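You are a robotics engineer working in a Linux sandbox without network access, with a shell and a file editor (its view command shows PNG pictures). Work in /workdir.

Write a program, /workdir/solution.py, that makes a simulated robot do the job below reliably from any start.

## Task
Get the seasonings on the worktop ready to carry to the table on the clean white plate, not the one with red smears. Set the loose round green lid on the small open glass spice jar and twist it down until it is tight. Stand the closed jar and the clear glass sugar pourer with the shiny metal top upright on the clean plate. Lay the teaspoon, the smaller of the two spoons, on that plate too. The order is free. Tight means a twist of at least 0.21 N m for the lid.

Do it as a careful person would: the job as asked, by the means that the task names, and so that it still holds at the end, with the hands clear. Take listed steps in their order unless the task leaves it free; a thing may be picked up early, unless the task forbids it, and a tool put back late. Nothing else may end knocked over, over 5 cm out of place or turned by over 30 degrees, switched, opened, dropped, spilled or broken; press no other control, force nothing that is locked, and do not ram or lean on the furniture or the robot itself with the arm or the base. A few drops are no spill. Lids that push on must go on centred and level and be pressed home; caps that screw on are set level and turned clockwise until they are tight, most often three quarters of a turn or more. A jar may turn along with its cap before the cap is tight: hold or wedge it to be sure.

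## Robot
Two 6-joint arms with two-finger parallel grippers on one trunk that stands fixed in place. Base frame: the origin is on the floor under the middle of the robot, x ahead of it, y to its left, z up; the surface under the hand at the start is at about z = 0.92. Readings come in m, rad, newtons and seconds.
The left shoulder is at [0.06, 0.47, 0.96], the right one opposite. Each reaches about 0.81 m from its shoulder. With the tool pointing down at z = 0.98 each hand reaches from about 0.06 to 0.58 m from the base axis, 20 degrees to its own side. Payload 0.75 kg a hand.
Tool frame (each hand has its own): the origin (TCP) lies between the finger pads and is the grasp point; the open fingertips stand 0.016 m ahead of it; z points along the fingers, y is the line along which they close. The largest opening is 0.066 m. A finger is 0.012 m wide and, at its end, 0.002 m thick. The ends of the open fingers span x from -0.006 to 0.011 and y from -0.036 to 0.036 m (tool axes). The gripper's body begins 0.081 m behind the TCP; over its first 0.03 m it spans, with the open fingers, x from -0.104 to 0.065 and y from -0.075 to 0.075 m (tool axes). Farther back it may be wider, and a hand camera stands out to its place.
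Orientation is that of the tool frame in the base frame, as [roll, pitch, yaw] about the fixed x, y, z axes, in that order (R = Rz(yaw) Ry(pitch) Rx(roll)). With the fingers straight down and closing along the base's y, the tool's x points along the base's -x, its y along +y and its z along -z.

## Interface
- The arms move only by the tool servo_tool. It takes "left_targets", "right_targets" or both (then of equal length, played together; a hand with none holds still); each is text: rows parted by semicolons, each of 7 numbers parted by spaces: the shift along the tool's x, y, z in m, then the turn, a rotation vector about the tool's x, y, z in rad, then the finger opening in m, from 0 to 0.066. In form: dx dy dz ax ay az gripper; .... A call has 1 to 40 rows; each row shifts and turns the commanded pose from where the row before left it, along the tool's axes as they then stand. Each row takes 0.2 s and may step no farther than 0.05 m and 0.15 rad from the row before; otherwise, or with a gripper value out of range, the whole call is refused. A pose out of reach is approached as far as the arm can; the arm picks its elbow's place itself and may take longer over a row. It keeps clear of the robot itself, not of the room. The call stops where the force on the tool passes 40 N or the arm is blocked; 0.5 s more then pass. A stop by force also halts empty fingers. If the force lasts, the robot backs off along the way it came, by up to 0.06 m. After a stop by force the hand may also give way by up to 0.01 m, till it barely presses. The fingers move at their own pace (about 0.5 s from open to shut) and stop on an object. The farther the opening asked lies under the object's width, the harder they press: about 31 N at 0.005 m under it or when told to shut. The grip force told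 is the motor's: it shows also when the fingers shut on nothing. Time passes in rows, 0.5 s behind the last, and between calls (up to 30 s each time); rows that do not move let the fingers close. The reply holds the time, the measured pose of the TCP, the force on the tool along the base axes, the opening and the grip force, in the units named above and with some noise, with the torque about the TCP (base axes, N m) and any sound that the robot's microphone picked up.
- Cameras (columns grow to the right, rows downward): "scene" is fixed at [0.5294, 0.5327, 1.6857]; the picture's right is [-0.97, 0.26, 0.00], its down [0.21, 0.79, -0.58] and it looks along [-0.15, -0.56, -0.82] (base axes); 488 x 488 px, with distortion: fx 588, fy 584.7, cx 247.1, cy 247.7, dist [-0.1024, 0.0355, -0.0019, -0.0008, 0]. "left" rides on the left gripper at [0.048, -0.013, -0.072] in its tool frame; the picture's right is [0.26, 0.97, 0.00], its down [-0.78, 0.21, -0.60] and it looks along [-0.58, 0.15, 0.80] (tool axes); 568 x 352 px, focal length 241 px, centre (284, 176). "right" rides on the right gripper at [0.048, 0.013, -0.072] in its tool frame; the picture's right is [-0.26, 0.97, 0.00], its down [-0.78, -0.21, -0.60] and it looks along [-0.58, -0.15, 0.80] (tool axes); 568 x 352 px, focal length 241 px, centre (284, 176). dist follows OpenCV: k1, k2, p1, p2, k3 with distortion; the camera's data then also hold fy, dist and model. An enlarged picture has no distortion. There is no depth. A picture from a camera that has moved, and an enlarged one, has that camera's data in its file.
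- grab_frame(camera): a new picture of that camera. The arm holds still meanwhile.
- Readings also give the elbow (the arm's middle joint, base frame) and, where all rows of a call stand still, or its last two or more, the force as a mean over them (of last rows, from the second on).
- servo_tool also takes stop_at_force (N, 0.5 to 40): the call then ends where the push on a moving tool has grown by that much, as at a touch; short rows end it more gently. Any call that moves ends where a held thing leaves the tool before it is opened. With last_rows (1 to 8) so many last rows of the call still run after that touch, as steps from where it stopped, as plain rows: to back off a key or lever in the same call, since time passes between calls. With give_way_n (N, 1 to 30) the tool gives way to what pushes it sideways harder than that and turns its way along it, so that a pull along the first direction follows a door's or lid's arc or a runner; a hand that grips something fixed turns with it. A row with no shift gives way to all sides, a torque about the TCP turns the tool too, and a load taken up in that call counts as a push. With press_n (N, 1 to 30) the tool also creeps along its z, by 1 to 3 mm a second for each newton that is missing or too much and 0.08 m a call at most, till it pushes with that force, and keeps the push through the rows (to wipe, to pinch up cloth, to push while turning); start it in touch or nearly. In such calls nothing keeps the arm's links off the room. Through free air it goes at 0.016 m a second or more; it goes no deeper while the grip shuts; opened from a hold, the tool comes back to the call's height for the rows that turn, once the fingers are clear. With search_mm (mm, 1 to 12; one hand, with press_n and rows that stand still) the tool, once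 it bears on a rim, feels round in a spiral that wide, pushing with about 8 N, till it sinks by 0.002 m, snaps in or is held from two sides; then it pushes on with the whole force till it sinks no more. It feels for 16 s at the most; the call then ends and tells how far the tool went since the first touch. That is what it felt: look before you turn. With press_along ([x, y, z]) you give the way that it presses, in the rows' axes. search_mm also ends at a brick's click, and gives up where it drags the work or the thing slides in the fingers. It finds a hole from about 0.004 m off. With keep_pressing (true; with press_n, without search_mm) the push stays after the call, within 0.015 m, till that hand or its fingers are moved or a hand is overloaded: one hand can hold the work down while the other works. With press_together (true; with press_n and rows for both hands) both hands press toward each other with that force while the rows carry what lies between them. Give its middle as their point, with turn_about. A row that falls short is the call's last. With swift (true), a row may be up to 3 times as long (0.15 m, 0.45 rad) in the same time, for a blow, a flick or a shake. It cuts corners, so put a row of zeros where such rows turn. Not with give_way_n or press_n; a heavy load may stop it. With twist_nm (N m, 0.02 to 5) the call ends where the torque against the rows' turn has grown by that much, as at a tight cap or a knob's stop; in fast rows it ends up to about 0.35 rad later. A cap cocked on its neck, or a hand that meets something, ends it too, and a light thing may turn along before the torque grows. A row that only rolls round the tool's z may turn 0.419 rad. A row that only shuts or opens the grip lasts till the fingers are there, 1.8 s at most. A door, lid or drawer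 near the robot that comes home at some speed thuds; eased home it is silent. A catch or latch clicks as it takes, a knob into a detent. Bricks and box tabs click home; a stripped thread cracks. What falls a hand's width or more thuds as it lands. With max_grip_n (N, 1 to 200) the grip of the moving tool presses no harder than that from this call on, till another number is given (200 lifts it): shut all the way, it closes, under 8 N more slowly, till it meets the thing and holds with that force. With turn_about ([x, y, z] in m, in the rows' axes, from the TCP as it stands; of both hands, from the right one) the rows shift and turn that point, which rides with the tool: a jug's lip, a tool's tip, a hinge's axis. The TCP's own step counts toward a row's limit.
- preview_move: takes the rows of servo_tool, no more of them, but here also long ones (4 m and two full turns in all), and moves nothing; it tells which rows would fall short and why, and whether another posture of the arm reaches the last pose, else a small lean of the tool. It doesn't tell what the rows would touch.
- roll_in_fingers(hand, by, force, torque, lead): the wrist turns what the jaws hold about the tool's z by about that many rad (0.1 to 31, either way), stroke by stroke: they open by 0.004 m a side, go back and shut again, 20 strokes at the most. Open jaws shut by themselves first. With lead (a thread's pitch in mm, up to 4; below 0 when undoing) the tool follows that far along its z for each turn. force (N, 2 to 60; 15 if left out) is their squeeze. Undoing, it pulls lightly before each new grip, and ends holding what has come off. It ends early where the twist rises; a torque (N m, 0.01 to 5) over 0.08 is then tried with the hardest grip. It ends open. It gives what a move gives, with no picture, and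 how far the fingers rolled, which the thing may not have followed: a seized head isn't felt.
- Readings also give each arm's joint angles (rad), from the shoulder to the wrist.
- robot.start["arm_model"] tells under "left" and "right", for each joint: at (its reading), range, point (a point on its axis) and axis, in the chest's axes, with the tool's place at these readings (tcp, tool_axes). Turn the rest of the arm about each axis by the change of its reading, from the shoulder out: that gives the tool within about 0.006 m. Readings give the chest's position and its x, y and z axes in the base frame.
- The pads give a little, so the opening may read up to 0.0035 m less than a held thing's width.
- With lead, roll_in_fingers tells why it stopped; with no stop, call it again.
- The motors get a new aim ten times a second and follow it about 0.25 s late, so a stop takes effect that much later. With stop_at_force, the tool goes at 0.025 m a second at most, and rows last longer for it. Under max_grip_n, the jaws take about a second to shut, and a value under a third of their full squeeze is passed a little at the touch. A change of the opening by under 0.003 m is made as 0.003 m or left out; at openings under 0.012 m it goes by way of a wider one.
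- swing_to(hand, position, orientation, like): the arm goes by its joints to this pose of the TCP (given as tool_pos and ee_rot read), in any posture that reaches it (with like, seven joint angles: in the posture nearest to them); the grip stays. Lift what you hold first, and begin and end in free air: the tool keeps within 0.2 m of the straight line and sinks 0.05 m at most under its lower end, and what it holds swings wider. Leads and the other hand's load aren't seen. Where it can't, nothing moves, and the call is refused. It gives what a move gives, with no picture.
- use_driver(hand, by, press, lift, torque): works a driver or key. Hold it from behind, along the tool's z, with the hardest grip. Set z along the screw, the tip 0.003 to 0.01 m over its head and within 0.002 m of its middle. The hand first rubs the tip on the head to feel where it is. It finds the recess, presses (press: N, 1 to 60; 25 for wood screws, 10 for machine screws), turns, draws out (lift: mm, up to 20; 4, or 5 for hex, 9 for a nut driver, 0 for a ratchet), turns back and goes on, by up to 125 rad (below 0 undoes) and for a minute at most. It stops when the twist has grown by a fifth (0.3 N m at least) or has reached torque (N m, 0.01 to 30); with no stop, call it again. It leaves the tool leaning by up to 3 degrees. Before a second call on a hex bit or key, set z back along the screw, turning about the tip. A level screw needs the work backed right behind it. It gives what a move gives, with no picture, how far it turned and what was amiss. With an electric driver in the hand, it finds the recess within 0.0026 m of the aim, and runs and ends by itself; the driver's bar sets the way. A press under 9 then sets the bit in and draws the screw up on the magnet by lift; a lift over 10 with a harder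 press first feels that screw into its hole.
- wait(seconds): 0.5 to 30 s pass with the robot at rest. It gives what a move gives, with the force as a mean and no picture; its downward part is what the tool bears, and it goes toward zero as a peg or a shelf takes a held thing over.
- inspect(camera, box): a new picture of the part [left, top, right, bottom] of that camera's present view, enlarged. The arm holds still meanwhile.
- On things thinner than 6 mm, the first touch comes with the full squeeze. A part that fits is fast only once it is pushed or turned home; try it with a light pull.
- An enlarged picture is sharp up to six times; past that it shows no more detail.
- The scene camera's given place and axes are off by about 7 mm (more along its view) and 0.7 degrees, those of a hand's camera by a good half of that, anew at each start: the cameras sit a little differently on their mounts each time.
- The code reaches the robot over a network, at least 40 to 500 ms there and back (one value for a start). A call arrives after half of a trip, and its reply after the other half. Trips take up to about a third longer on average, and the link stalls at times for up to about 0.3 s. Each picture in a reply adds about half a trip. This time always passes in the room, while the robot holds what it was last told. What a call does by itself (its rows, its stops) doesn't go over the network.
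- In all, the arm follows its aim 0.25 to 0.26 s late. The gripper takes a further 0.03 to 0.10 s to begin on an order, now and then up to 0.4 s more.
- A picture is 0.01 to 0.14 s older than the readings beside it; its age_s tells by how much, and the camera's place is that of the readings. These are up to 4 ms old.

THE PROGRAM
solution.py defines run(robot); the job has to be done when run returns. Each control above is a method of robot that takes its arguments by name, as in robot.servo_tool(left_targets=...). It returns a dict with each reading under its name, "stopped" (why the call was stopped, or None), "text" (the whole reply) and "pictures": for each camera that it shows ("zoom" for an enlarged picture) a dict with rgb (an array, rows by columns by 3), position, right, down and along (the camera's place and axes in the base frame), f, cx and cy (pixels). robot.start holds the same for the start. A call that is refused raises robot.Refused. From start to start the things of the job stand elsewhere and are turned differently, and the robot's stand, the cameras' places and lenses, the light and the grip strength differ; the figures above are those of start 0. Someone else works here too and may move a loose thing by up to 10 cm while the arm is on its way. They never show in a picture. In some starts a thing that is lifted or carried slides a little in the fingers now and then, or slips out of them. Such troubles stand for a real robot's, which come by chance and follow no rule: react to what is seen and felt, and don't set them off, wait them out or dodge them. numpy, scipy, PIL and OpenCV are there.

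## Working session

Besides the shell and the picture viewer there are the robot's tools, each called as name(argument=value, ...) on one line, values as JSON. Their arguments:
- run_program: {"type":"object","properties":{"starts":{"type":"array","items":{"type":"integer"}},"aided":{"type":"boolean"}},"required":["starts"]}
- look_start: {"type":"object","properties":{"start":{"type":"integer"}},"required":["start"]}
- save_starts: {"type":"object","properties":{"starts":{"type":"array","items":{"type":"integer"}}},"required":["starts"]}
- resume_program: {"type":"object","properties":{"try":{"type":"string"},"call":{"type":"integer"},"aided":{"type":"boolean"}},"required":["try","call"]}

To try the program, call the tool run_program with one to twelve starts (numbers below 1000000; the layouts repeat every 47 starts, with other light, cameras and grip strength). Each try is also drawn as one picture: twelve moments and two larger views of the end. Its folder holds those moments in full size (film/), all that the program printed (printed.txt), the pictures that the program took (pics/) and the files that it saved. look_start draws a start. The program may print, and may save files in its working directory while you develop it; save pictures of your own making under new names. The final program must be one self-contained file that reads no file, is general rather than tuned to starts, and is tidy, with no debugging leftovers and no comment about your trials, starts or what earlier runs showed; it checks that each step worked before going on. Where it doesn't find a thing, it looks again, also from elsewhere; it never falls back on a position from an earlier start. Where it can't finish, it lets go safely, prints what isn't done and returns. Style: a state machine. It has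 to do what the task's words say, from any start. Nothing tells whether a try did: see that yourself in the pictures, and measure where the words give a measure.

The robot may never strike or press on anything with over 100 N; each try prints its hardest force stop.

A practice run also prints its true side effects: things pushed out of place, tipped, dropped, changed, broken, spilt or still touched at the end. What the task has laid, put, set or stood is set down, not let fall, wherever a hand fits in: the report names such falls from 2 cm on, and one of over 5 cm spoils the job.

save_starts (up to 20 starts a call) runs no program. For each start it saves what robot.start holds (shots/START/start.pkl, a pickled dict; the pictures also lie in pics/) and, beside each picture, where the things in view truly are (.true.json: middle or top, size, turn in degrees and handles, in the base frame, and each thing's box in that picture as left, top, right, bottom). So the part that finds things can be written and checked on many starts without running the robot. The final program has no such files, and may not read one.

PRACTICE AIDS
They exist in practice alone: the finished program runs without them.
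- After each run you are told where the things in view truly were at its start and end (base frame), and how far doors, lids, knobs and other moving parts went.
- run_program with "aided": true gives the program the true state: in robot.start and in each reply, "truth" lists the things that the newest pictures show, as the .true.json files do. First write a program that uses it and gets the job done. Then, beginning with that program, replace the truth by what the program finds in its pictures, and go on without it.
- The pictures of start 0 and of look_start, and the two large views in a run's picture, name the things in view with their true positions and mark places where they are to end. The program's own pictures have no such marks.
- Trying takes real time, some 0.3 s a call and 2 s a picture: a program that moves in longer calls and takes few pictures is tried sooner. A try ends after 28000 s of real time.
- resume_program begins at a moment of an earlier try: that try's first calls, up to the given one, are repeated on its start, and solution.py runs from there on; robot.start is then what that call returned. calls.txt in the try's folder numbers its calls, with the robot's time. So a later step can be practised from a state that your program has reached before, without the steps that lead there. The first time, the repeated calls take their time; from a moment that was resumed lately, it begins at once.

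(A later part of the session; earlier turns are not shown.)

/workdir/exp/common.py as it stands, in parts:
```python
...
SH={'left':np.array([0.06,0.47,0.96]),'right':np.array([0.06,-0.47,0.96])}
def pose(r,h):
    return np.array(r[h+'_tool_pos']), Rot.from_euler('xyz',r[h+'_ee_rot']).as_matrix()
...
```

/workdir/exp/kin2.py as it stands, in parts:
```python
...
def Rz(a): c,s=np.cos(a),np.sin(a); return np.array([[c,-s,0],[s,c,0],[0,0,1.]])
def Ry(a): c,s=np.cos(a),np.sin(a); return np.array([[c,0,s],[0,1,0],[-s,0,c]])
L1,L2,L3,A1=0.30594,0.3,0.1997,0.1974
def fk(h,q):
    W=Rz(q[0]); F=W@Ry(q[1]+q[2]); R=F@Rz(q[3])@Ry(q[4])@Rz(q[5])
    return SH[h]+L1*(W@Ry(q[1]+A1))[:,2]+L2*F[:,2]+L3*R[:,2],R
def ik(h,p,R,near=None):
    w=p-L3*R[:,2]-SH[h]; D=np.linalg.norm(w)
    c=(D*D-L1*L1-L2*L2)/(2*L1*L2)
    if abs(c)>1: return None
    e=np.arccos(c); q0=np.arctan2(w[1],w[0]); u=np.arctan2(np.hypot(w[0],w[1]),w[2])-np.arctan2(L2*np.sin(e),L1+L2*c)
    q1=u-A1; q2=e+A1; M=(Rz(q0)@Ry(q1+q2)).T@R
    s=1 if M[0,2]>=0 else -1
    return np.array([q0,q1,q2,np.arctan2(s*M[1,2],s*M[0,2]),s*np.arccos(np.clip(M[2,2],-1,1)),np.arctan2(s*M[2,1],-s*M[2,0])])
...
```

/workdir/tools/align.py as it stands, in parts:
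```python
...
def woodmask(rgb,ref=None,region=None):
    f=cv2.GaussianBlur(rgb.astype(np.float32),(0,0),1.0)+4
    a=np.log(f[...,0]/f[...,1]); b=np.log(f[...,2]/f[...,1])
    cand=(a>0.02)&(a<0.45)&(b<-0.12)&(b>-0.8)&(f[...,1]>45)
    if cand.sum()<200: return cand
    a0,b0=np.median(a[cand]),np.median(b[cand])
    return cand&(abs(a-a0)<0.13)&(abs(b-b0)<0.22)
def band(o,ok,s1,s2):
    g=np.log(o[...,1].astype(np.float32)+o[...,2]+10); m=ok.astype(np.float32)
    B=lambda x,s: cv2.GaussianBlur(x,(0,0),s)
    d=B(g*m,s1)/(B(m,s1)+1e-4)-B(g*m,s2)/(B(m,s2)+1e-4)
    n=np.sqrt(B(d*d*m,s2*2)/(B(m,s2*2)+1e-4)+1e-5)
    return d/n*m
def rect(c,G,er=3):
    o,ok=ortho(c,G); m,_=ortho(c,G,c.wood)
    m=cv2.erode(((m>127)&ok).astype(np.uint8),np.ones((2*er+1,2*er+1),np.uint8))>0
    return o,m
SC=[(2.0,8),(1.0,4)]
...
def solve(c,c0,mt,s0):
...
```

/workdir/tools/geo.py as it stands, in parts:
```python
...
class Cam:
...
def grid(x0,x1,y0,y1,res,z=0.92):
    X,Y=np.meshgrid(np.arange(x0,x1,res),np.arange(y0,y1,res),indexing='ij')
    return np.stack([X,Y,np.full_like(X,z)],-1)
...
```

run_program(starts=[0,7,23,28], aided=true)

```text
start 0: the program ran to its end; ended at 152 s after 80 calls; force stops 0; side effects: none; picture: runs/006_start0/film.png
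truly, at the start (base frame, m): teaspoon middle [0.31, 0.016, 0.927], turned -63.0 degrees; side plate middle [0.361, 0.231, 0.93], turned -5.0 degrees; spice jar middle [0.455, -0.022, 0.97], turned 91.0 degrees; sugar pourer middle [0.57, 0.005, 0.987], turned 37.0 degrees; lid middle [0.43, -0.25, 0.929], turned -90.0 degrees; coffee tin lid middle [0.605, -0.145, 0.988], turned -90.0 degrees; dishwasher tablet middle [0.547, -0.242, 0.931], turned -86.0 degrees; ground coffee tin middle [0.605, -0.145, 0.955], turned -90.0 degrees; tumbler middle [0.555, 0.295, 0.966], turned -90.0 degrees; dishwasher tablet middle [0.546, -0.283, 0.931], turned -96.0 degrees; mug middle [0.598, 0.175, 0.967], turned 155.0 degrees; tablet dish middle [0.565, -0.28, 0.934], turned -90.0 degrees; dishwasher tablet middle [0.585, -0.26, 0.931], turned -82.0 degrees; dishwasher tablet middle [0.582, -0.312, 0.931], turned -102.0 degrees
truly, at the end (base frame, m): teaspoon middle [0.31, 0.016, 0.927], turned -63.0 degrees; side plate middle [0.344, 0.148, 0.93], turned -6.0 degrees; spice jar middle [0.455, -0.022, 0.97], turned 91.0 degrees; sugar pourer middle [0.57, 0.005, 0.987], turned 37.0 degrees; spoon middle [0.35, 0.55, 0.929], turned -90.0 degrees; lid middle [0.43, -0.25, 0.929], turned -90.0 degrees; mug middle [0.565, 0.485, 0.967], turned -55.0 degrees; dish brush middle [0.55, -0.53, 0.94], turned -88.0 degrees; tumbler middle [0.555, 0.295, 0.966], turned -90.0 degrees; dishwasher tablet middle [0.546, -0.283, 0.931], turned -96.0 degrees
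truly, parts that move: left hot plate heat dial turns from 210 (shut) to 0 (open) degrees: 210 at the start, 210 to 210 on the way, 210 at the end; kettle switch turns from 0 (shut) to 14 (open) degrees: 0 at the start, 0 to 0 on the way, 0 at the end; kettle lid turns from 0 (shut) to 82 (open) degrees: -0 at the start, -0 to -0 on the way, -0 at the end; kitchen scale tare button slides from 0 (shut) to 2 (open) mm: -0 at the start, -0 to -0 on the way, -0 at the end; top drawer slides from 0 (shut) to 585 (open) mm: 0 at the start, 0 to 0 on the way, 0 at the end
] lag [ 5. 16. -1. -8. -3.  3.] []
t 76.8 right [ 0.3 -0.3  1.1] dir [-0.07 -0.08 -0.23 -0.    0.49  0.7 ] lag [  4. -13. -14.  -7.   4.   9.] []
t 79.9 right [ 0.22 -0.45  1.17] dir [-0.46 -0.58  0.22 -0.03  0.01  0.15] lag [ 56.  -2.   7. -29.  -0.  49.] []
t 82.5 left [0.3  0.36 1.22] dir [-0.27  0.5  -0.57 -0.03  0.24 -0.28] lag [-15.  15. -17.  15.  10.  -6.] []
t 85.4 left [0.3 0.2 1.2] dir [-0.45  0.27 -0.24  0.07 -0.09 -0.42] lag [-7. 13. -6.  8. -3. -3.] []
skip left [0.33 0.04 1.2 ] None
skip left [ 0.36 -0.04  1.2 ] None
t 90.3 left [0.4 0.1 1.2] dir [ 0.05  0.29 -0.36 -0.07 -0.3   1.37] lag [ -2.  13. -13.   3.  -5.   7.] []
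t 93.4 left [0.42 0.3  1.2 ] dir [ 0.39 -0.32  0.42  0.    0.07  0.52] lag [-10. -15.  -7.  14.  11.   1.] []
t 97.6 left [0.38 0.25 1.13] dir [-0.16  0.07  0.14  0.    0.06  1.05] lag [-9. 13. -1. 10.  5. -2.] []
t 101.7 left [0.38 0.25 1.13] dir [ 0.    0.    0.    0.    0.   -1.05] lag [-7. 10. -6. 10.  3. -9.] []
t 105.8 left [0.38 0.25 1.13] dir [ 0.    0.    0.    0.    0.   -1.05] lag [-7. 10. -5. 11.  3. -9.] []
t 109.8 left [0.38 0.25 1.13] dir [ 0.    0.    0.    0.    0.   -1.05] lag [ -7.  10.  -5.   9.   3. -12.] []
t 113.9 left [0.38 0.25 1.13] dir [ 0.    0.    0.    0.    0.   -1.05] lag [-8.  8. -3. 13.  0. -8.] []
t 120.3 left [0.36 0.12 1.11] dir [-0.26  0.29 -0.37  0.    0.07  2.09] lag [ -4.  15. -20.   6.   4.   5.] []
t 123.6 left [0.4  0.1  1.12] dir [ 0.03 -0.27  0.46 -0.   -0.71  0.  ] lag [ -1. -25.   5.   3. -10.   1.] []
t 126.1 left [0.45 0.   1.12] dir [-0.05  0.25 -0.26  0.   -0.25 -0.  ] lag [ -6.   7.  -5.   4. -14.  -4.] []
t 128.2 left [ 0.48 -0.05  1.12] dir [-0.01  0.15 -0.16 -0.   -0.17  0.  ] lag [ -8.  10. -11.  10. -10.  -6.] []
t 132.8 left [0.33 0.2  1.1 ] dir [ 0.11 -1.01  1.32  0.   -0.31 -0.  ] lag [  4. -11.   4.   1.  -7.   7.] []
t 135.6 left [0.33 0.2  1.1 ] dir [ 0.    0.11 -0.21 -0.    0.37 -0.  ] lag [ -0.  18. -15.   4.   5.   1.] []
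t 138.4 left [0.33 0.25 1.  ] dir [ 0.1  -0.08  0.44 -0.   -0.46  0.  ] lag [ -1.  -7.   5.  20. -12. -20.] []
t 142.4 left [0.33 0.25 1.03] dir [ 0.    0.39 -0.69  0.    1.08 -0.  ] lag [ -2.  20. -19.   5.  10.  -5.] []
t 145.7 left [0.33 0.25 1.  ] dir [ 0.    0.02  0.08  0.   -0.1   0.7 ] lag [-3. 13.  3.  5. -5. -1.] []
t 149.1 left [0.3 0.3 1.1] dir [ 0.07 -0.08 -0.23  0.    0.49 -0.7 ] lag [ -4. -14. -19.   6.  14. -14.] []
t 152.2 left [0.22 0.45 1.17] dir [ 0.46 -0.58  0.22  0.03  0.01 -0.15] lag [-37.  -3.  -1.  24.  10. -29.] []

start 7: the program ran to its end; ended at 151 s after 80 calls; force stops 0; side effects: none; picture: runs/006_start7/film.png
truly, at the start (base frame, m): teaspoon middle [0.489, -0.018, 0.927], turned -172.0 degrees; side plate middle [0.446, 0.161, 0.93], turned -179.0 degrees; spice jar middle [0.456, -0.128, 0.97], turned 23.0 degrees; sugar pourer middle [0.573, -0.119, 0.987], turned 7.0 degrees; lid middle [0.53, -0.25, 0.929], turned -90.0 degrees
truly, at the end (base frame, m): teaspoon middle [0.489, -0.018, 0.927], turned -172.0 degrees; side plate middle [0.446, 0.161, 0.93], turned -179.0 degrees; spice jar middle [0.456, -0.128, 0.97], turned 23.0 degrees; sugar pourer middle [0.573, -0.119, 0.987], turned 7.0 degrees; spoon middle [0.45, 0.55, 0.929], turned -90.0 degrees; lid middle [0.53, -0.25, 0.929], turned -90.0 degrees
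truly, parts that move: left hot plate heat dial turns from 210 (shut) to 0 (open) degrees: 210 at the start, 210 to 210 on the way, 210 at the end; kettle switch turns from 0 (shut) to 14 (open) degrees: 0 at the start, 0 to 0 on the way, 0 at the end; kitchen scale tare button slides from 0 (shut) to 2 (open) mm: -0 at the start, -0 to -0 on the way, -0 at the end; top drawer slides from 0 (shut) to 585 (open) mm: 0 at the start, 0 to 0 on the way, 0 at the end; kettle lid turns from 0 (shut) to 82 (open) degrees: -0 at the start, -0 to -0 on the way, -0 at the end
 -0.1  -0.7 ] lag [ 3. 10.  4. -7. -3.  6.] []
t 75.9 right [ 0.3 -0.3  1.1] dir [-0.07 -0.08 -0.23 -0.    0.49  0.7 ] lag [  2. -16. -11.  -5.   7.   8.] []
t 78.9 right [ 0.22 -0.45  1.17] dir [-0.46 -0.58  0.22 -0.03  0.01  0.15] lag [ 41.   1.  -1. -24.   4.  38.] []
t 81.6 left [0.3  0.36 1.22] dir [-0.27  0.5  -0.57 -0.03  0.24 -0.28] lag [-24.  20. -17.  13.   6. -18.] []
t 84.4 left [0.3 0.2 1.2] dir [-0.45  0.27 -0.24  0.07 -0.09 -0.42] lag [-8. 13. -4. 11. -7. -7.] []
skip left [0.33 0.04 1.2 ] None
skip left [ 0.36 -0.04  1.2 ] None
t 89.3 left [0.4 0.1 1.2] dir [ 0.05  0.29 -0.36 -0.07 -0.3   1.37] lag [-1. 12. -3.  2. -6.  5.] []
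t 92.4 left [0.42 0.3  1.2 ] dir [ 0.39 -0.32  0.42  0.    0.07  0.52] lag [-10. -20.   2.  14.   3.  -4.] []
t 96.5 left [0.38 0.25 1.13] dir [-0.16  0.07  0.14  0.    0.06  1.05] lag [-9. 11.  7.  9.  1. -3.] []
t 100.5 left [0.38 0.25 1.13] dir [ 0.    0.    0.    0.    0.   -1.05] lag [ -8.   8.   3.   9.  -2. -10.] []
t 104.5 left [0.38 0.25 1.13] dir [ 0.    0.    0.    0.    0.   -1.05] lag [ -9.   8.  -2.  11.  -1. -10.] []
t 108.6 left [0.38 0.25 1.13] dir [ 0.    0.    0.    0.    0.   -1.05] lag [-9.  8. -3.  9. -0. -8.] []
t 112.6 left [0.38 0.25 1.13] dir [ 0.    0.    0.    0.    0.   -1.05] lag [-9.  7. -3. 11. -0. -8.] []
t 119.0 left [0.36 0.12 1.11] dir [-0.26  0.29 -0.37  0.    0.07  2.09] lag [-5. 11. -7.  5. -2.  2.] []
t 122.3 left [0.4  0.1  1.12] dir [ 0.03 -0.27  0.46 -0.   -0.71  0.  ] lag [ -1. -25.   4.   3.  -7.   3.] []
t 124.7 left [0.45 0.   1.12] dir [-0.05  0.25 -0.26  0.   -0.25 -0.  ] lag [-5. 11. -8.  7. -9. -4.] []
t 126.7 left [ 0.48 -0.05  1.12] dir [-0.01  0.15 -0.16 -0.   -0.17  0.  ] lag [ -3.   4.   7.   2. -23.   1.] []
t 131.4 left [0.33 0.2  1.1 ] dir [ 0.11 -1.01  1.32  0.   -0.31 -0.  ] lag [ -7.  -9.   2.  24.  -5. -20.] []
t 134.1 left [0.33 0.2  1.1 ] dir [ 0.    0.11 -0.21 -0.    0.37 -0.  ] lag [ -4.  21. -17.   2.   5.  -1.] []
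t 136.9 left [0.33 0.25 1.  ] dir [ 0.1  -0.08  0.44 -0.   -0.46  0.  ] lag [ -7.  -8.   2.  25.  -7. -22.] []
t 140.9 left [0.33 0.25 1.03] dir [ 0.    0.39 -0.69  0.    1.08 -0.  ] lag [ -6.  17. -11.   9.   3.  -9.] []
t 144.2 left [0.33 0.25 1.  ] dir [ 0.    0.02  0.08  0.   -0.1   0.7 ] lag [-3. 16. -2.  5.  1. -1.] []
t 147.4 left [0.3 0.3 1.1] dir [ 0.07 -0.08 -0.23  0.    0.49 -0.7 ] lag [ -4. -13. -14.   4.   5. -12.] []
t 150.5 left [0.22 0.45 1.17] dir [ 0.46 -0.58  0.22  0.03  0.01 -0.15] lag [-49.   1.  -3.  23.   5. -36.] []

start 23: the program ran to its end; ended at 152 s after 80 calls; force stops 0; side effects: none; picture: runs/006_start23/film.png
truly, at the start (base frame, m): teaspoon middle [0.33, -0.152, 0.927], turned -103.0 degrees; side plate middle [0.349, 0.197, 0.93], turned 43.0 degrees; spice jar middle [0.515, -0.154, 0.97], turned 143.0 degrees; sugar pourer middle [0.503, -0.006, 0.987], turned -150.0 degrees; lid middle [0.43, -0.25, 0.929], turned -90.0 degrees; coffee tin lid middle [0.605, -0.145, 0.988], turned -90.0 degrees; dishwasher tablet middle [0.547, -0.242, 0.931], turned -86.0 degrees; ground coffee tin middle [0.605, -0.145, 0.955], turned -90.0 degrees; mug middle [0.598, 0.175, 0.967], turned 155.0 degrees; dishwasher tablet middle [0.546, -0.283, 0.931], turned -96.0 degrees; tumbler middle [0.555, 0.295, 0.966], turned -90.0 degrees; tablet dish middle [0.565, -0.28, 0.934], turned -90.0 degrees; dishwasher tablet middle [0.585, -0.26, 0.931], turned -82.0 degrees; dishwasher tablet middle [0.582, -0.312, 0.931], turned -102.0 degrees
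truly, at the end (base frame, m): teaspoon middle [0.33, -0.152, 0.927], turned -103.0 degrees; side plate middle [0.349, 0.197, 0.93], turned 43.0 degrees; spice jar middle [0.515, -0.154, 0.97], turned 143.0 degrees; sugar pourer middle [0.503, -0.006, 0.987], turned -150.0 degrees; spoon middle [0.35, 0.55, 0.929], turned -90.0 degrees; lid middle [0.43, -0.25, 0.929], turned -90.0 degrees; mug middle [0.565, 0.485, 0.967], turned -55.0 degrees; dish brush middle [0.55, -0.53, 0.94], turned -88.0 degrees; tumbler middle [0.555, 0.295, 0.966], turned -90.0 degrees; dishwasher tablet middle [0.546, -0.283, 0.931], turned -96.0 degrees
truly, parts that move: left hot plate heat dial turns from 210 (shut) to 0 (open) degrees: 210 at the start, 210 to 210 on the way, 210 at the end; kettle switch turns from 0 (shut) to 14 (open) degrees: 0 at the start, 0 to 0 on the way, 0 at the end; kettle lid turns from 0 (shut) to 82 (open) degrees: -0 at the start, -0 to -0 on the way, -0 at the end; kitchen scale tare button slides from 0 (shut) to 2 (open) mm: -0 at the start, -0 to -0 on the way, -0 at the end; top drawer slides from 0 (shut) to 585 (open) mm: 0 at the start, 0 to 0 on the way, 0 at the end
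[ 4. 17.  3. -5. -5.  3.] []
t 76.7 right [ 0.3 -0.3  1.1] dir [-0.07 -0.08 -0.23 -0.    0.49  0.7 ] lag [  8. -13. -17.  -8.   5.  14.] []
t 79.8 right [ 0.22 -0.45  1.17] dir [-0.46 -0.58  0.22 -0.03  0.01  0.15] lag [ 55.  -1.  -2. -28.   5.  45.] []
t 82.4 left [0.3  0.36 1.22] dir [-0.27  0.5  -0.57 -0.03  0.24 -0.28] lag [-20.  19. -19.  11.   9. -11.] []
t 85.2 left [0.3 0.2 1.2] dir [-0.45  0.27 -0.24  0.07 -0.09 -0.42] lag [ -5.  17. -14.   9.   1.  -5.] []
skip left [0.33 0.04 1.2 ] None
skip left [ 0.36 -0.04  1.2 ] None
t 90.1 left [0.4 0.1 1.2] dir [ 0.05  0.29 -0.36 -0.07 -0.3   1.37] lag [-5. 15. -8.  6. -6. -1.] []
t 93.3 left [0.42 0.3  1.2 ] dir [ 0.39 -0.32  0.42  0.    0.07  0.52] lag [-12. -27.   9.  14.  -2.  -1.] []
t 97.4 left [0.38 0.25 1.13] dir [-0.16  0.07  0.14  0.    0.06  1.05] lag [-10.  12.  -3.   9.   0.  -2.] []
t 101.4 left [0.38 0.25 1.13] dir [ 0.    0.    0.    0.    0.   -1.05] lag [-10.  12.  -6.   8.   3. -10.] []
t 105.5 left [0.38 0.25 1.13] dir [ 0.    0.    0.    0.    0.   -1.05] lag [-8. 10. -5.  8.  2. -9.] []
t 109.5 left [0.38 0.25 1.13] dir [ 0.    0.    0.    0.    0.   -1.05] lag [ -8.  10.  -2.   8.  -3. -14.] []
t 113.6 left [0.38 0.25 1.13] dir [ 0.    0.    0.    0.    0.   -1.05] lag [ -8.  10.  -2.   8.  -2. -11.] []
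t 120.0 left [0.36 0.12 1.11] dir [-0.26  0.29 -0.37  0.    0.07  2.09] lag [-4.  7.  5.  7. -7.  7.] []
t 123.3 left [0.4  0.1  1.12] dir [ 0.03 -0.27  0.46 -0.   -0.71  0.  ] lag [ -3. -23.   3.   5.  -9.  -2.] []
t 125.8 left [0.45 0.   1.12] dir [-0.05  0.25 -0.26  0.   -0.25 -0.  ] lag [ -4.   9.  -3.   6. -10.  -1.] []
t 127.8 left [ 0.48 -0.05  1.12] dir [-0.01  0.15 -0.16 -0.   -0.17  0.  ] lag [ -4.  14. -16.   2.  -3.  -1.] []
t 132.5 left [0.33 0.2  1.1 ] dir [ 0.11 -1.01  1.32  0.   -0.31 -0.  ] lag [-13.  -8.   2.  30. -10. -29.] []
t 135.2 left [0.33 0.2  1.1 ] dir [ 0.    0.11 -0.21 -0.    0.37 -0.  ] lag [ -5.  19. -10.  10.  -3.  -5.] []
t 138.1 left [0.33 0.25 1.  ] dir [ 0.1  -0.08  0.44 -0.   -0.46  0.  ] lag [ -3.  -7.  -2.  20.  -2. -15.] []
t 142.2 left [0.33 0.25 1.03] dir [ 0.    0.39 -0.69  0.    1.08 -0.  ] lag [-7. 16. -7.  9. -2. -5.] []
t 145.5 left [0.33 0.25 1.  ] dir [ 0.    0.02  0.08  0.   -0.1   0.7 ] lag [-4. 12.  6.  4. -7.  1.] []
t 148.8 left [0.3 0.3 1.1] dir [ 0.07 -0.08 -0.23  0.    0.49 -0.7 ] lag [ -5. -20.  -2.   7.  -4.  -9.] []
t 151.8 left [0.22 0.45 1.17] dir [ 0.46 -0.58  0.22  0.03  0.01 -0.15] lag [-41.  -5.   5.  19.   2. -40.] []

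start 28: the program ran to its end; ended at 136 s after 80 calls; force stops 0; side effects: none; picture: runs/006_start28/film.png
truly, at the start (base frame, m): teaspoon middle [0.406, -0.223, 0.927], turned 102.0 degrees; side plate middle [0.335, 0.121, 0.93], turned -16.0 degrees; spice jar middle [0.481, -0.213, 0.97], turned 52.0 degrees; sugar pourer middle [0.613, -0.124, 0.987], turned -153.0 degrees; spoon middle [0.35, 0.45, 0.929], turned -90.0 degrees; lid middle [0.43, -0.35, 0.929], turned -90.0 degrees; mug middle [0.565, 0.385, 0.967], turned -55.0 degrees; coffee tin lid middle [0.605, -0.245, 0.988], turned -90.0 degrees; dishwasher tablet middle [0.547, -0.342, 0.931], turned -86.0 degrees; worn scouring pad middle [0.572, 0.515, 0.926]; ground coffee tin middle [0.605, -0.245, 0.955], turned -90.0 degrees; dishwasher tablet middle [0.546, -0.383, 0.931], turned -96.0 degrees; tablet dish middle [0.565, -0.38, 0.934], turned -90.0 degrees; dishwasher tablet middle [0.585, -0.36, 0.931], turned -82.0 degrees; espresso cup middle [0.605, 0.29, 0.948], turned -140.0 degrees; dishwasher tablet middle [0.582, -0.412, 0.931], turned -102.0 degrees
truly, at the end (base frame, m): teaspoon middle [0.406, -0.223, 0.927], turned 102.0 degrees; side plate middle [0.335, 0.121, 0.93], turned -16.0 degrees; spice jar middle [0.481, -0.213, 0.97], turned 52.0 degrees; sugar pourer middle [0.613, -0.124, 0.987], turned -153.0 degrees; spoon middle [0.35, 0.45, 0.929], turned -90.0 degrees; lid middle [0.43, -0.35, 0.929], turned -90.0 degrees; mug middle [0.565, 0.385, 0.967], turned -55.0 degrees; dishwasher tablet middle [0.546, -0.383, 0.931], turned -96.0 degrees; dishwasher tablet middle [0.547, -0.342, 0.931], turned -86.0 degrees; tablet dish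 middle [0.565, -0.38, 0.934], turned -90.0 degrees; worn scouring pad middle [0.572, 0.515, 0.926]; dishwasher tablet middle [0.582, -0.412, 0.931], turned -102.0 degrees; dishwasher tablet middle [0.585, -0.36, 0.931], turned -82.0 degrees
truly, parts that move: kettle switch turns from 0 (shut) to 14 (open) degrees: 0 at the start, 0 to 0 on the way, 0 at the end; left hot plate heat dial turns from 210 (shut) to 0 (open) degrees: 210 at the start, 210 to 210 on the way, 210 at the end; kitchen scale tare button slides from 0 (shut) to 2 (open) mm: -0 at the start, -0 to -0 on the way, -0 at the end; kettle lid turns from 0 (shut) to 82 (open) degrees: -0 at the start, -0 to -0 on the way, -0 at the end; top drawer slides from 0 (shut) to 585 (open) mm: 0 at the start, 0 to 0 on the way, 0 at the end
.08  0.   -0.1  -0.7 ] lag [ 2.  9.  7. -2. -4. -2.] []
t 67.6 right [ 0.3 -0.3  1.1] dir [-0.07 -0.08 -0.23 -0.    0.49  0.7 ] lag [ -1. -12. -16.  -3.   7.   5.] []
t 70.5 right [ 0.22 -0.45  1.17] dir [-0.46 -0.58  0.22 -0.03  0.01  0.15] lag [ 44.  -1.   7. -20.  -0.  36.] []
t 73.0 left [0.3  0.36 1.22] dir [-0.27  0.5  -0.57 -0.03  0.24 -0.28] lag [  8.   9. -10.  -5.   2.   2.] []
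t 75.5 left [0.3 0.2 1.2] dir [-0.45  0.27 -0.24  0.07 -0.09 -0.42] lag [ 6. -2. -4. -8. -4. -4.] []
skip left [0.33 0.04 1.2 ] None
skip left [ 0.36 -0.04  1.2 ] None
t 80.0 left [0.4 0.1 1.2] dir [ 0.05  0.29 -0.36 -0.07 -0.3   1.37] lag [  7.   6. -16.  -9.   2.   3.] []
t 82.8 left [0.42 0.3  1.2 ] dir [ 0.39 -0.32  0.42  0.    0.07  0.52] lag [  6. -28.   8.  -8.  -3.   6.] []
t 86.5 left [0.38 0.25 1.13] dir [-0.16  0.07  0.14  0.    0.06  1.05] lag [-0. -2. 14. -6. -5.  4.] []
t 90.3 left [0.38 0.25 1.13] dir [ 0.    0.    0.    0.    0.   -1.05] lag [ 5. -2.  5. -7. -5. -5.] []
t 94.0 left [0.38 0.25 1.13] dir [ 0.    0.    0.    0.    0.   -1.05] lag [ 5. -1.  2. -7. -3. -1.] []
t 97.8 left [0.38 0.25 1.13] dir [ 0.    0.    0.    0.    0.   -1.05] lag [ 6. -3.  1. -9. -2. -0.] []
t 101.6 left [0.38 0.25 1.13] dir [ 0.    0.    0.    0.    0.   -1.05] lag [ 5. -4.  1. -8. -3. -2.] []
t 107.7 left [0.36 0.12 1.11] dir [-0.26  0.29 -0.37  0.    0.07  2.09] lag [  2.   7. -18.  -9.   4.   5.] []
t 110.6 left [0.4  0.1  1.12] dir [ 0.03 -0.27  0.46 -0.   -0.71  0.  ] lag [  8. -34.   5. -12. -14.   5.] []
t 112.8 left [0.45 0.   1.12] dir [-0.05  0.25 -0.26  0.   -0.25 -0.  ] lag [  1.  -6.   3. -13. -23.   4.] []
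t 114.5 left [ 0.48 -0.05  1.12] dir [-0.01  0.15 -0.16 -0.   -0.17  0.  ] lag [ -1.  -4.  -2.  -8. -18.  -4.] []
t 118.8 left [0.33 0.2  1.1 ] dir [ 0.11 -1.01  1.32  0.   -0.31 -0.  ] lag [  3. -13.  -1.  -6.  -9.  -6.] []
t 121.2 left [0.33 0.2  1.1 ] dir [ 0.    0.11 -0.21 -0.    0.37 -0.  ] lag [  4.  10. -13. -14.  -0.   6.] []
t 123.7 left [0.33 0.25 1.  ] dir [ 0.1  -0.08  0.44 -0.   -0.46  0.  ] lag [  2. -14.   0. -11.  -8.   3.] []
t 127.6 left [0.33 0.25 1.03] dir [ 0.    0.39 -0.69  0.    1.08 -0.  ] lag [ 3.  5. -7. -5. -2. -2.] []
t 130.5 left [0.33 0.25 1.  ] dir [ 0.    0.02  0.08  0.   -0.1   0.7 ] lag [ 3. 10. -5. -6. -0.  6.] []
t 133.4 left [0.3 0.3 1.1] dir [ 0.07 -0.08 -0.23  0.    0.49 -0.7 ] lag [  9. -24.  -9.  -6.   3.   0.] []
t 136.2 left [0.22 0.45 1.17] dir [ 0.46 -0.58  0.22  0.03  0.01 -0.15] lag [24. -8.  9. -8. -3. 12.] []
```

```bash
cd /workdir
cat > tools/ba.py <<'E'
import sys; sys.path.insert(0,'/workdir/tools')
exec(open('/workdir/exp/common.py').read()); exec(open('/workdir/exp/kin2.py').read())
from align import *
np.set_printoptions(suppress=True,linewidth=220,precision=2)
G=grid(0.2,0.8,-0.65,0.65,0.001)
def load(f):
    L=pickle.load(open(f,'rb')); st=L[0][1]; mount={}
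    for h in SH:
        c=Cam(st['pictures'][h]); p,R=pose(st,h); mount[h]=((c.C-p)@R,R.T@c.R)
    V=[]
    for t,r,e in L:
        if t!='pic' or e[0]=='scene': continue
        c=Cam(list(r['pictures'].values())[0]); c.h=e[0]; m=mount[c.h]; R=c.R@m[1].T; c.tp=c.C-R@m[0]; c.tR=R; c.q=ik(c.h,c.tp,R); c.C0=c.C; c.R0=c.R; c.m=m
        c.wood=woodmask(c.rgb).astype(np.uint8)*255; V.append(c)
    return st,V
def layer(c,lev):
    o,m=rect(c,G); d=np.linalg.norm(G-c.C,axis=-1); m&=((c.C[2]-0.92)/d>0.33)&(d<0.6)
    return band(o,m,*SC[lev]),m
def pm(A,B,rad,P=24,stride=32):
    (I,m),(T,n)=A,B; out=[]; H,W=m.shape
    both=cv2.blur((m&n).astype(np.float32),(2*P,2*P))
    for i in range(P+rad[0],H-P-rad[0],stride):
        for j in range(P+rad[1],W-P-rad[1],stride):
            if both[i,j]<0.6: continue
            r=cv2.matchTemplate(T[i-P-rad[0]:i+P+rad[0],j-P-rad[1]:j+P+rad[1]],I[i-P:i+P,j-P:j+P],cv2.TM_CCOEFF_NORMED)
            _,v,_,(b,a)=cv2.minMaxLoc(r)
            if v<0.55 or a in(0,r.shape[0]-1): continue
            da=0.5*(r[a-1,b]-r[a+1,b])/(r[a-1,b]-2*r[a,b]+r[a+1,b]-1e-9)
            if 2<=b<r.shape[1]-2:
                cy=-(r[a,b-2]-2*r[a,b]+r[a,b+2])/4; db=0.25*(r[a,b+2]-r[a,b-2])/(cy+1e-9)
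            else: cy=0; db=0
            cx=-(r[a-1,b]-2*r[a,b]+r[a+1,b])
            p=G[i,j]; q=p+np.array([a+da-rad[0],b+np.clip(db,-1,1)-rad[1],0])*0.001
            out.append((*p,*q,v,cx,cy))
    return np.array(out).reshape(-1,9)
def hit(c,rays):
    v=rays@c.R.T; s=((0.92-c.C[2])/v[:,2])[:,None]; p=c.C+v*s
    # jacobian wrt twist about the camera centre
    d=v*s; Pj=np.eye(3)[None,:2]-(v[:,:2]/v[:,2:])[:,:,None]*np.array([0,0,1.])
    Sk=np.zeros((len(d),3,3)); Sk[:,0,1]=d[:,2];Sk[:,0,2]=-d[:,1];Sk[:,1,0]=-d[:,2];Sk[:,1,2]=d[:,0];Sk[:,2,0]=d[:,1];Sk[:,2,1]=-d[:,0]
    return p[:,:2],np.concatenate([Pj,Pj@Sk],2)
def free_ba(V,MT,s0):
    n=len(V)
    for it in range(6):
        H=np.zeros((6*n,6*n)); g=np.zeros(6*n); ins=[]
        for (i,j),(ri,rj,wy) in MT.items():
            a,Ja=hit(V[i],ri); b,Jb=hit(V[j],rj); w=np.c_[np.ones(len(wy)),wy]/s0; e=(a-b)*w
            w=w/np.sqrt(1+e*e); ins.append(abs(e[:,0])); Jm=(np.concatenate([Ja,-Jb],2)*w[...,None]).reshape(-1,12); e=((a-b)*w).ravel()
            ix=np.r_[6*i:6*i+6,6*j:6*j+6]; H[np.ix_(ix,ix)]+=Jm.T@Jm; g[ix]-=Jm.T@e
        for i,c in enumerate(V):
            w=1/np.r_[[0.01]*3,[0.05]*3]**2; e=np.r_[c.C-c.C0,Rot.from_matrix(c.R@c.R0.T).as_rotvec()]
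            H[6*i:6*i+6,6*i:6*i+6]+=np.diag(w); g[6*i:6*i+6]-=w*e
        # keep the scale: mean height fixed
        u=np.zeros(6*n); u[2::6]=1/n; H+=np.outer(u,u)*1e12; g-=u*1e12*np.mean([c.C[2]-c.C0[2] for c in V])
        d=np.linalg.solve(H,g).reshape(n,6)
        for c,k in zip(V,d): c.C=c.C+k[:3]; c.R=Rot.from_rotvec(k[3:]).as_matrix()@c.R
    ins=np.concatenate(ins); return len(ins),np.median(ins)*s0*1e3,(ins<3).mean()
def run(V):
    for lev,rad,s in [(0,(20,20),0.003),(0,(10,16),0.001),(1,(4,10),0.0004),(1,(3,8),0.0003)]:
        Ls=[layer(c,lev) for c in V]; MT={}
        for i in range(len(V)):
            for j in range(i):
                mt=pm(Ls[i],Ls[j],rad)
                if len(mt)>3: MT[i,j]=((mt[:,:3]-V[i].C)@V[i].R,(mt[:,3:6]-V[j].C)@V[j].R,np.sqrt(np.clip(mt[:,8]/mt[:,7],0,1)))
        print(free_ba(V,MT,s))
    return MT
if __name__=='__main__':
    out={}
    for s in (0,7,23,28):
        st,V=load(f'/workdir/runs/006_start{s}/log.pkl')
        for h in SH:
            W=[c for c in V if c.h==h]; print(s,h); MT=run(W)
            for c in W: c.rgb=None; c.wood=None
            out[s,h]=([c.__dict__ for c in W],MT)
    pickle.dump(out,open('/tmp/ba.pkl','wb'))
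E
time python3 tools/ba.py | paste - - - - - | sed 's/np.float64//g' | sed -E 's/([0-9]\.[0-9]{2})[0-9]+/\1/g'
```

```text
0 left	(2804, (0.31), (0.97))	(3687, (0.17), (0.98))	(3660, (0.06), (0.99))	(3740, (0.05), (0.99))
0 right	(4624, (0.18), (0.99))	(4471, (0.13), (0.99))	(4363, (0.05), (1.0))	(4360, (0.05), (0.99))
7 left	(4963, (0.22), (0.99))	(5048, (0.14), (0.97))	(4978, (0.05), (0.99))	(4960, (0.05), (0.99))
7 right	(4160, (0.26), (0.98))	(4956, (0.19), (0.98))	(4408, (0.09), (0.99))	(4533, (0.08), (0.98))
23 left	(4774, (0.17), (0.99))	(4868, (0.12), (0.99))	(4548, (0.05), (0.99))	(4578, (0.04), (0.99))
23 right	(3907, (0.22), (0.97))	(4845, (0.13), (0.99))	(4862, (0.04), (0.99))	(4865, (0.03), (0.99))
28 left	(5096, (0.15), (0.99))	(4962, (0.11), (0.99))	(4885, (0.05), (0.99))	(4919, (0.05), (0.99))
28 right	(5323, (0.20), (0.99))	(5635, (0.14), (0.99))	(5533, (0.07), (0.99))	(5571, (0.07), (0.99))
real	2m24.513s
user	2m24.294s
sys	0m2.181s
```

```bash
cd /workdir; cat > tools/fit.py <<'E'
import sys; sys.path.insert(0,'/workdir/tools')
exec(open('/workdir/exp/common.py').read()); exec(open('/workdir/exp/kin2.py').read())
from scipy.optimize import least_squares
np.set_printoptions(suppress=True,linewidth=220,precision=1)
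D=pickle.load(open('/tmp/ba.pkl','rb'))
def frames(h,q):
    W=Rz(q[0]); F=W@Ry(q[1]+q[2]); Gm=F@Rz(q[3]); R=Gm@Ry(q[4])@Rz(q[5])
    e=SH[h]+L1*(W@Ry(q[1]+A1))[:,2]; w=e+L2*F[:,2]
    return [SH[h],SH[h],e,w,w,w],[W[:,2],W[:,1],W[:,1],F[:,2],Gm[:,1],R[:,2]],w+L3*R[:,2],R
def tau(h,q):
    P,A,p,R=frames(h,q)
    ms=[(0.8,P[1]+(P[2]-P[1])*0.67,1),(0.75,P[2]+(P[3]-P[2])*0.6,2),(0.85,P[3]+R@[-0.012,0,0.085],5)]
    return np.array([sum(m*np.cross(c-P[j],[0,0,-9.8])@A[j] for m,c,k in ms if k>=j) for j in range(6)])
def model(h,c,x,opt):
    t=c['tau']; dq=x[:6]+x[19:25]*t*('sag' in opt)+x[25:31]*np.tanh(t/0.03)*('play' in opt)*[0,0,0,1,1,1]+x[31:37]*(c['q']-c['q0'])*('gain' in opt)
    p,R=fk(h,c['q']+dq); C=p+R@(c['m'][0]+x[6:9]); Rc=R@Rot.from_rotvec(x[9:12]).as_matrix()@c['m'][1]
    B=Rot.from_rotvec(x[15:18]*[('base' in opt),('base' in opt),1]).as_matrix(); C=SH[h]+B@(C-SH[h])+x[12:15]
    o=np.array([0.4,0,0.92]); return o+(C-o)*(1+x[18]),B@Rc
SD=np.r_[[0.05]*6,[0.004]*3,[0.007]*3,0.03,0.03,0.01,0.03,0.03,0.05,0.05,[0.01,0.01,0.01,0.05,0.05,0.1],[0.02]*6,[0.02]*6]
if __name__=='__main__':
  for opt in sys.argv[1:]:
    print(opt)
    for (s,h),(V,MT) in D.items():
        q0=np.mean([c['q'] for c in V],0)
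        for c in V: c['tau']=tau(h,c['q']); c['q0']=q0
        def res(x):
            r=[]
            for c in V:
                C,R=model(h,c,x,opt); r.append(np.r_[(C-c['C'])/0.0005,Rot.from_matrix(R@c['R'].T).as_rotvec()/0.002])
            return np.r_[np.ravel(r),x/SD]
        r=least_squares(res,np.zeros(37),x_scale=0.01,loss='soft_l1'); e=r.fun[:-37].reshape(-1,6)*np.r_[[0.5]*3,[0.002*57.3]*3]; x=r.x*1e3
        print(s,h[0],'rms',np.round(np.sqrt((e**2).mean(0)),2).tolist(),'off',x[:6].round(),'he',x[6:12].round(1),'base',x[14:17].round(),'sc',x[18].round(),'sag',x[20:25],*(('play',x[28:31]) if 'play' in opt else ()),*(('gain',x[31:37].round()) if 'gain' in opt else ()))
E
time python3 tools/fit.py none sag sag,play sag,play,base,gain
```

```text
none
0 l rms [1.17, 1.05, 6.15, 0.45, 0.71, 0.17] off [ -2.   1.   3.  30. -53.  47.] he [ -1.9  -2.4   2.1 -12.   -4.8   1.1] base [ 2.  0. -0.] sc -6.0 sag [0. 0. 0. 0. 0.]
0 r rms [0.59, 1.13, 4.58, 0.49, 0.26, 0.2] off [  3.   2. -14.  -9.  36.   0.] he [ 0.1  0.3 -1.8 -1.7  0.9 -0. ] base [-3. -0. -0.] sc -10.0 sag [0. 0. 0. 0. 0.]
7 l rms [0.42, 0.43, 0.43, 0.06, 0.1, 0.04] off [  4.   6. -13. -35.  11. -21.] he [-5.1  1.8  1.9  0.9 -3.2 -0.5] base [-1. -0. -0.] sc -1.0 sag [0. 0. 0. 0. 0.]
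7 r rms [0.52, 0.51, 0.52, 0.08, 0.14, 0.08] off [  9.  -0.   6. -45.  -6.  65.] he [ 2.8 -0.2 -0.9  5.1 -1.2  0.9] base [ 1.  0. -0.] sc 2.0 sag [0. 0. 0. 0. 0.]
23 l rms [0.54, 0.89, 1.02, 0.13, 0.09, 0.11] off [  2.   0.   0. -14.  25. -14.] he [ 0.8 -4.  -2.5 -5.7  2.   0.1] base [ 0.  0. -0.] sc -9.0 sag [0. 0. 0. 0. 0.]
23 r rms [0.44, 0.26, 2.23, 0.25, 0.14, 0.12] off [ 10.  -1.   4. -65.  12. -42.] he [ 6.4 -3.4 -5.7 -2.7 -1.4 -0.1] base [-0. -0. -0.] sc -11.0 sag [0. 0. 0. 0. 0.]
28 l rms [1.21, 1.0, 2.33, 0.24, 0.19, 0.22] off [  6.  -3.   2. -32.  11.  49.] he [-1.9  0.4 -1.7 -4.5  2.2  0.7] base [-1.  0.  0.] sc -7.0 sag [0. 0. 0. 0. 0.]
28 r rms [0.37, 1.44, 10.3, 0.22, 0.27, 0.21] off [  4.  -3.  10. -25. -36.  27.] he [-3.1  1.8  5.2  3.1  7.3  0.1] base [1. 0. 0.] sc 8.0 sag [0. 0. 0. 0. 0.]
sag
0 l rms [1.15, 1.06, 5.96, 0.48, 0.72, 0.17] off [ -2.  -2.  19.  30. -53.  47.] he [ -1.8  -2.4   1.6 -12.   -4.5   1.1] base [1. 0. 0.] sc -5.0 sag [  0.1  -3.7  -0.6  -0.3 -13.3]
0 r rms [0.58, 1.14, 4.61, 0.5, 0.26, 0.2] off [  3.   2. -18.  -9.  36.   0.] he [ 0.   0.3 -1.8 -1.7  0.8 -0. ] base [-3.  0.  0.] sc -10.0 sag [-0.   1.   3.1 -1.3 -9.3]
7 l rms [0.45, 0.42, 0.43, 0.06, 0.08, 0.04] off [  4.   8. -16. -36.  11. -21.] he [-5.1  1.9  1.6  0.9 -3.1 -0.5] base [-1. -0. -0.] sc -1.0 sag [ -0.2   0.5   3.3  -3.4 -26.5]
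7 r rms [0.53, 0.52, 0.44, 0.1, 0.12, 0.08] off [  9.  -2.  19. -45.  -6.  66.] he [ 2.7 -0.1 -1.   5.  -2.2  0.9] base [ 1. -0.  0.] sc 2.0 sag [ 0.1 -3.1 17.   3.9 16.9]
23 l rms [0.54, 0.89, 0.99, 0.13, 0.09, 0.11] off [  2.   0.   3. -14.  25. -14.] he [ 0.8 -4.  -2.5 -5.7  1.8  0.1] base [ 0.  0. -0.] sc -9.0 sag [-0.  -0.6  3.4  0.6 -8. ]
23 r rms [0.45, 0.24, 2.32, 0.23, 0.12, 0.12] off [ 10.  -4.   3. -65.  12. -41.] he [ 6.3 -3.3 -5.4 -2.5 -2.  -0.1] base [-0.  0.  0.] sc -11.0 sag [0.3 0.7 8.3 1.4 9.4]
28 l rms [1.21, 0.99, 2.41, 0.24, 0.18, 0.22] off [  6.  -4.  -1. -32.  11.  49.] he [-1.8  0.4 -1.7 -4.5  2.5  0.7] base [-1. -0. -0.] sc -8.0 sag [ 0.2  1.  -2.4 -2.2  9.8]
28 r rms [0.4, 1.49, 10.48, 0.19, 0.24, 0.2] off [  4.  -8.  11. -25. -36.  28.] he [-3.1  1.8  5.2  3.2  7.4  0.1] base [ 1. -0. -0.] sc 7.0 sag [ 0.5 -0.   0.8  0.2 82. ]
sag,play
0 l rms [1.15, 1.06, 5.95, 0.48, 0.72, 0.17] off [ -2.  -2.  20.  30. -53.  47.] he [ -1.8  -2.4   1.6 -12.   -3.9   1.1] base [ 1. -0.  0.] sc -5.0 sag [ 0.1 -4.  10.7  0.5 -1.8] play [-1.4 -0.6 -0.8]
0 r rms [0.57, 1.13, 4.61, 0.5, 0.26, 0.2] off [  3.   2. -18.  -9.  36.   1.] he [ 0.   0.3 -1.8 -1.8  0.6 -0. ] base [-3.  0. -0.] sc -10.0 sag [ -0.    1.  -19.2  -1.1  -0.2] play [ 2.1  0.  -0.2]
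7 l rms [0.44, 0.42, 0.42, 0.06, 0.09, 0.04] off [  4.   8. -16. -36.  11. -21.] he [-5.1  1.9  1.6  0.9 -3.1 -0.5] base [-1.  0. -0.] sc -1.0 sag [-0.2  0.6  8.5 -3.7  0.5] play [-0.5  0.2 -1.4]
7 r rms [0.52, 0.53, 0.44, 0.1, 0.12, 0.08] off [  9.  -2.  20. -45.  -6.  66.] he [ 2.8 -0.1 -1.   5.  -2.1  0.9] base [ 1. -0.  0.] sc 2.0 sag [ 0.1 -3.3  9.5  4.4  0.8] play [ 0.6 -0.3  1.1]
23 l rms [0.53, 0.88, 0.99, 0.14, 0.09, 0.11] off [  2.   1.   3. -14.  25. -14.] he [ 0.8 -4.  -2.5 -5.7  1.7  0.1] base [ 0. -0.  0.] sc -9.0 sag [-0.  -0.6 -6.2  0.6  0.1] play [ 0.9  0.  -0.3]
23 r rms [0.45, 0.25, 2.32, 0.23, 0.12, 0.12] off [ 10.  -4.   3. -65.  12. -41.] he [ 6.3 -3.3 -5.4 -2.5 -1.8 -0.1] base [-0.  0.  0.] sc -11.0 sag [ 0.3  0.6 13.2  1.6  0.6] play [-0.5 -0.2  0.4]
28 l rms [1.21, 1.0, 2.41, 0.24, 0.18, 0.22] off [  6.  -4.  -1. -32.  11.  49.] he [-1.8  0.4 -1.7 -4.5  2.5  0.7] base [-1. -0. -0.] sc -8.0 sag [ 0.2  1.  -0.1 -2.3  0.5] play [-0.1  0.1  0.5]
28 r rms [0.4, 1.49, 10.48, 0.19, 0.24, 0.2] off [  4.  -8.  12. -26. -36.  28.] he [-3.   1.8  5.2  3.2  7.5  0.1] base [ 1.  0. -0.] sc 7.0 sag [ 0.6 -0.1  9.1  0.6  2.9] play [-0.8 -0.2  4. ]
sag,play,base,gain
0 l rms [1.13, 1.02, 5.93, 0.46, 0.7, 0.15] off [ -2.   3.   1.  34. -53.  48.] he [ -1.8  -2.3   1.  -12.4  -3.5   1. ] base [-1.  1.  9.] sc 1.0 sag [-2.1  0.9 -3.6 -3.6 -0.1] play [-0.8 -0.6  0.3] gain [-2.  7. -7. -5. -3. -0.]
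0 r rms [0.56, 1.1, 4.6, 0.48, 0.26, 0.21] off [  3.   5. -16.  -9.  39.   1.] he [ 0.1  0.3 -1.9 -1.7  1.  -0. ] base [-4.  3. -3.] sc -10.0 sag [ -0.3   1.1 -13.4  -6.2  -0.2] play [ 1.3  0.2 -0.1] gain [ 2.  3. -1. -3. -3. -0.]
7 l rms [0.45, 0.35, 0.43, 0.07, 0.07, 0.04] off [  4.  16. -26. -34.  11. -20.] he [-5.1  1.9  1.9  0.6 -3.2 -0.5] base [-1. -2.  0.] sc -2.0 sag [-1.5  3.3  7.9 -0.7  1.4] play [-0.4  0.  -0.2] gain [ 2.  8. -0.  0.  2. -0.]
7 r rms [0.44, 0.51, 0.43, 0.09, 0.1, 0.08] off [  9.   0.   9. -48.  -5.  65.] he [ 2.6 -0.4 -1.7  5.4 -1.6  0.9] base [-1.  0.  4.] sc 7.0 sag [-1.2  0.  -8.6 -5.4  1.9] play [1.5 0.  1.7] gain [  0.   4.  -6. -11.  -5.   0.]
23 l rms [0.5, 0.84, 0.99, 0.12, 0.08, 0.11] off [  2.   4.  -3. -13.  27. -13.] he [ 0.8 -4.  -2.6 -6.   1.6  0.1] base [-1. -1.  2.] sc -8.0 sag [-0.9  0.9 -8.7 -2.9  0.9] play [1.1 0.2 0.5] gain [ 1.  5. -2.  0. -2.  0.]
23 r rms [0.46, 0.15, 2.3, 0.23, 0.11, 0.12] off [ 10.  -2.   5. -62.  14. -41.] he [ 6.1 -3.3 -5.9 -3.  -1.4 -0.1] base [-2. -3. -2.] sc -7.0 sag [-0.3  0.1  4.7 -7.9 -1.4] play [-0.3  0.1 -1.5] gain [-2.  0. -4. -6. -5.  0.]
28 l rms [1.2, 0.98, 2.37, 0.22, 0.18, 0.22] off [  6.  -3.   7. -35.  12.  48.] he [-1.9  0.3 -2.1 -4.   3.   0.7] base [-2. -1. -7.] sc -7.0 sag [ 0.4 -0.3  3.9 -8.  -0.9] play [-0.7  0.1 -1. ] gain [ 1. -3. -2.  3. -3.  0.]
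28 r rms [0.27, 1.45, 10.48, 0.18, 0.23, 0.2] off [  3.   1.   6. -21. -37.  27.] he [-3.3  1.7  4.5  2.5  8.5  0.1] base [-1. -4. -4.] sc 13.0 sag [-1.3  2.4 -0.5 -5.5  0.5] play [-1.  -0.4  1.5] gain [ 0.  3. -7. -3. -3. -0.]
real	0m34.155s
user	0m34.075s
sys	0m0.103s
```

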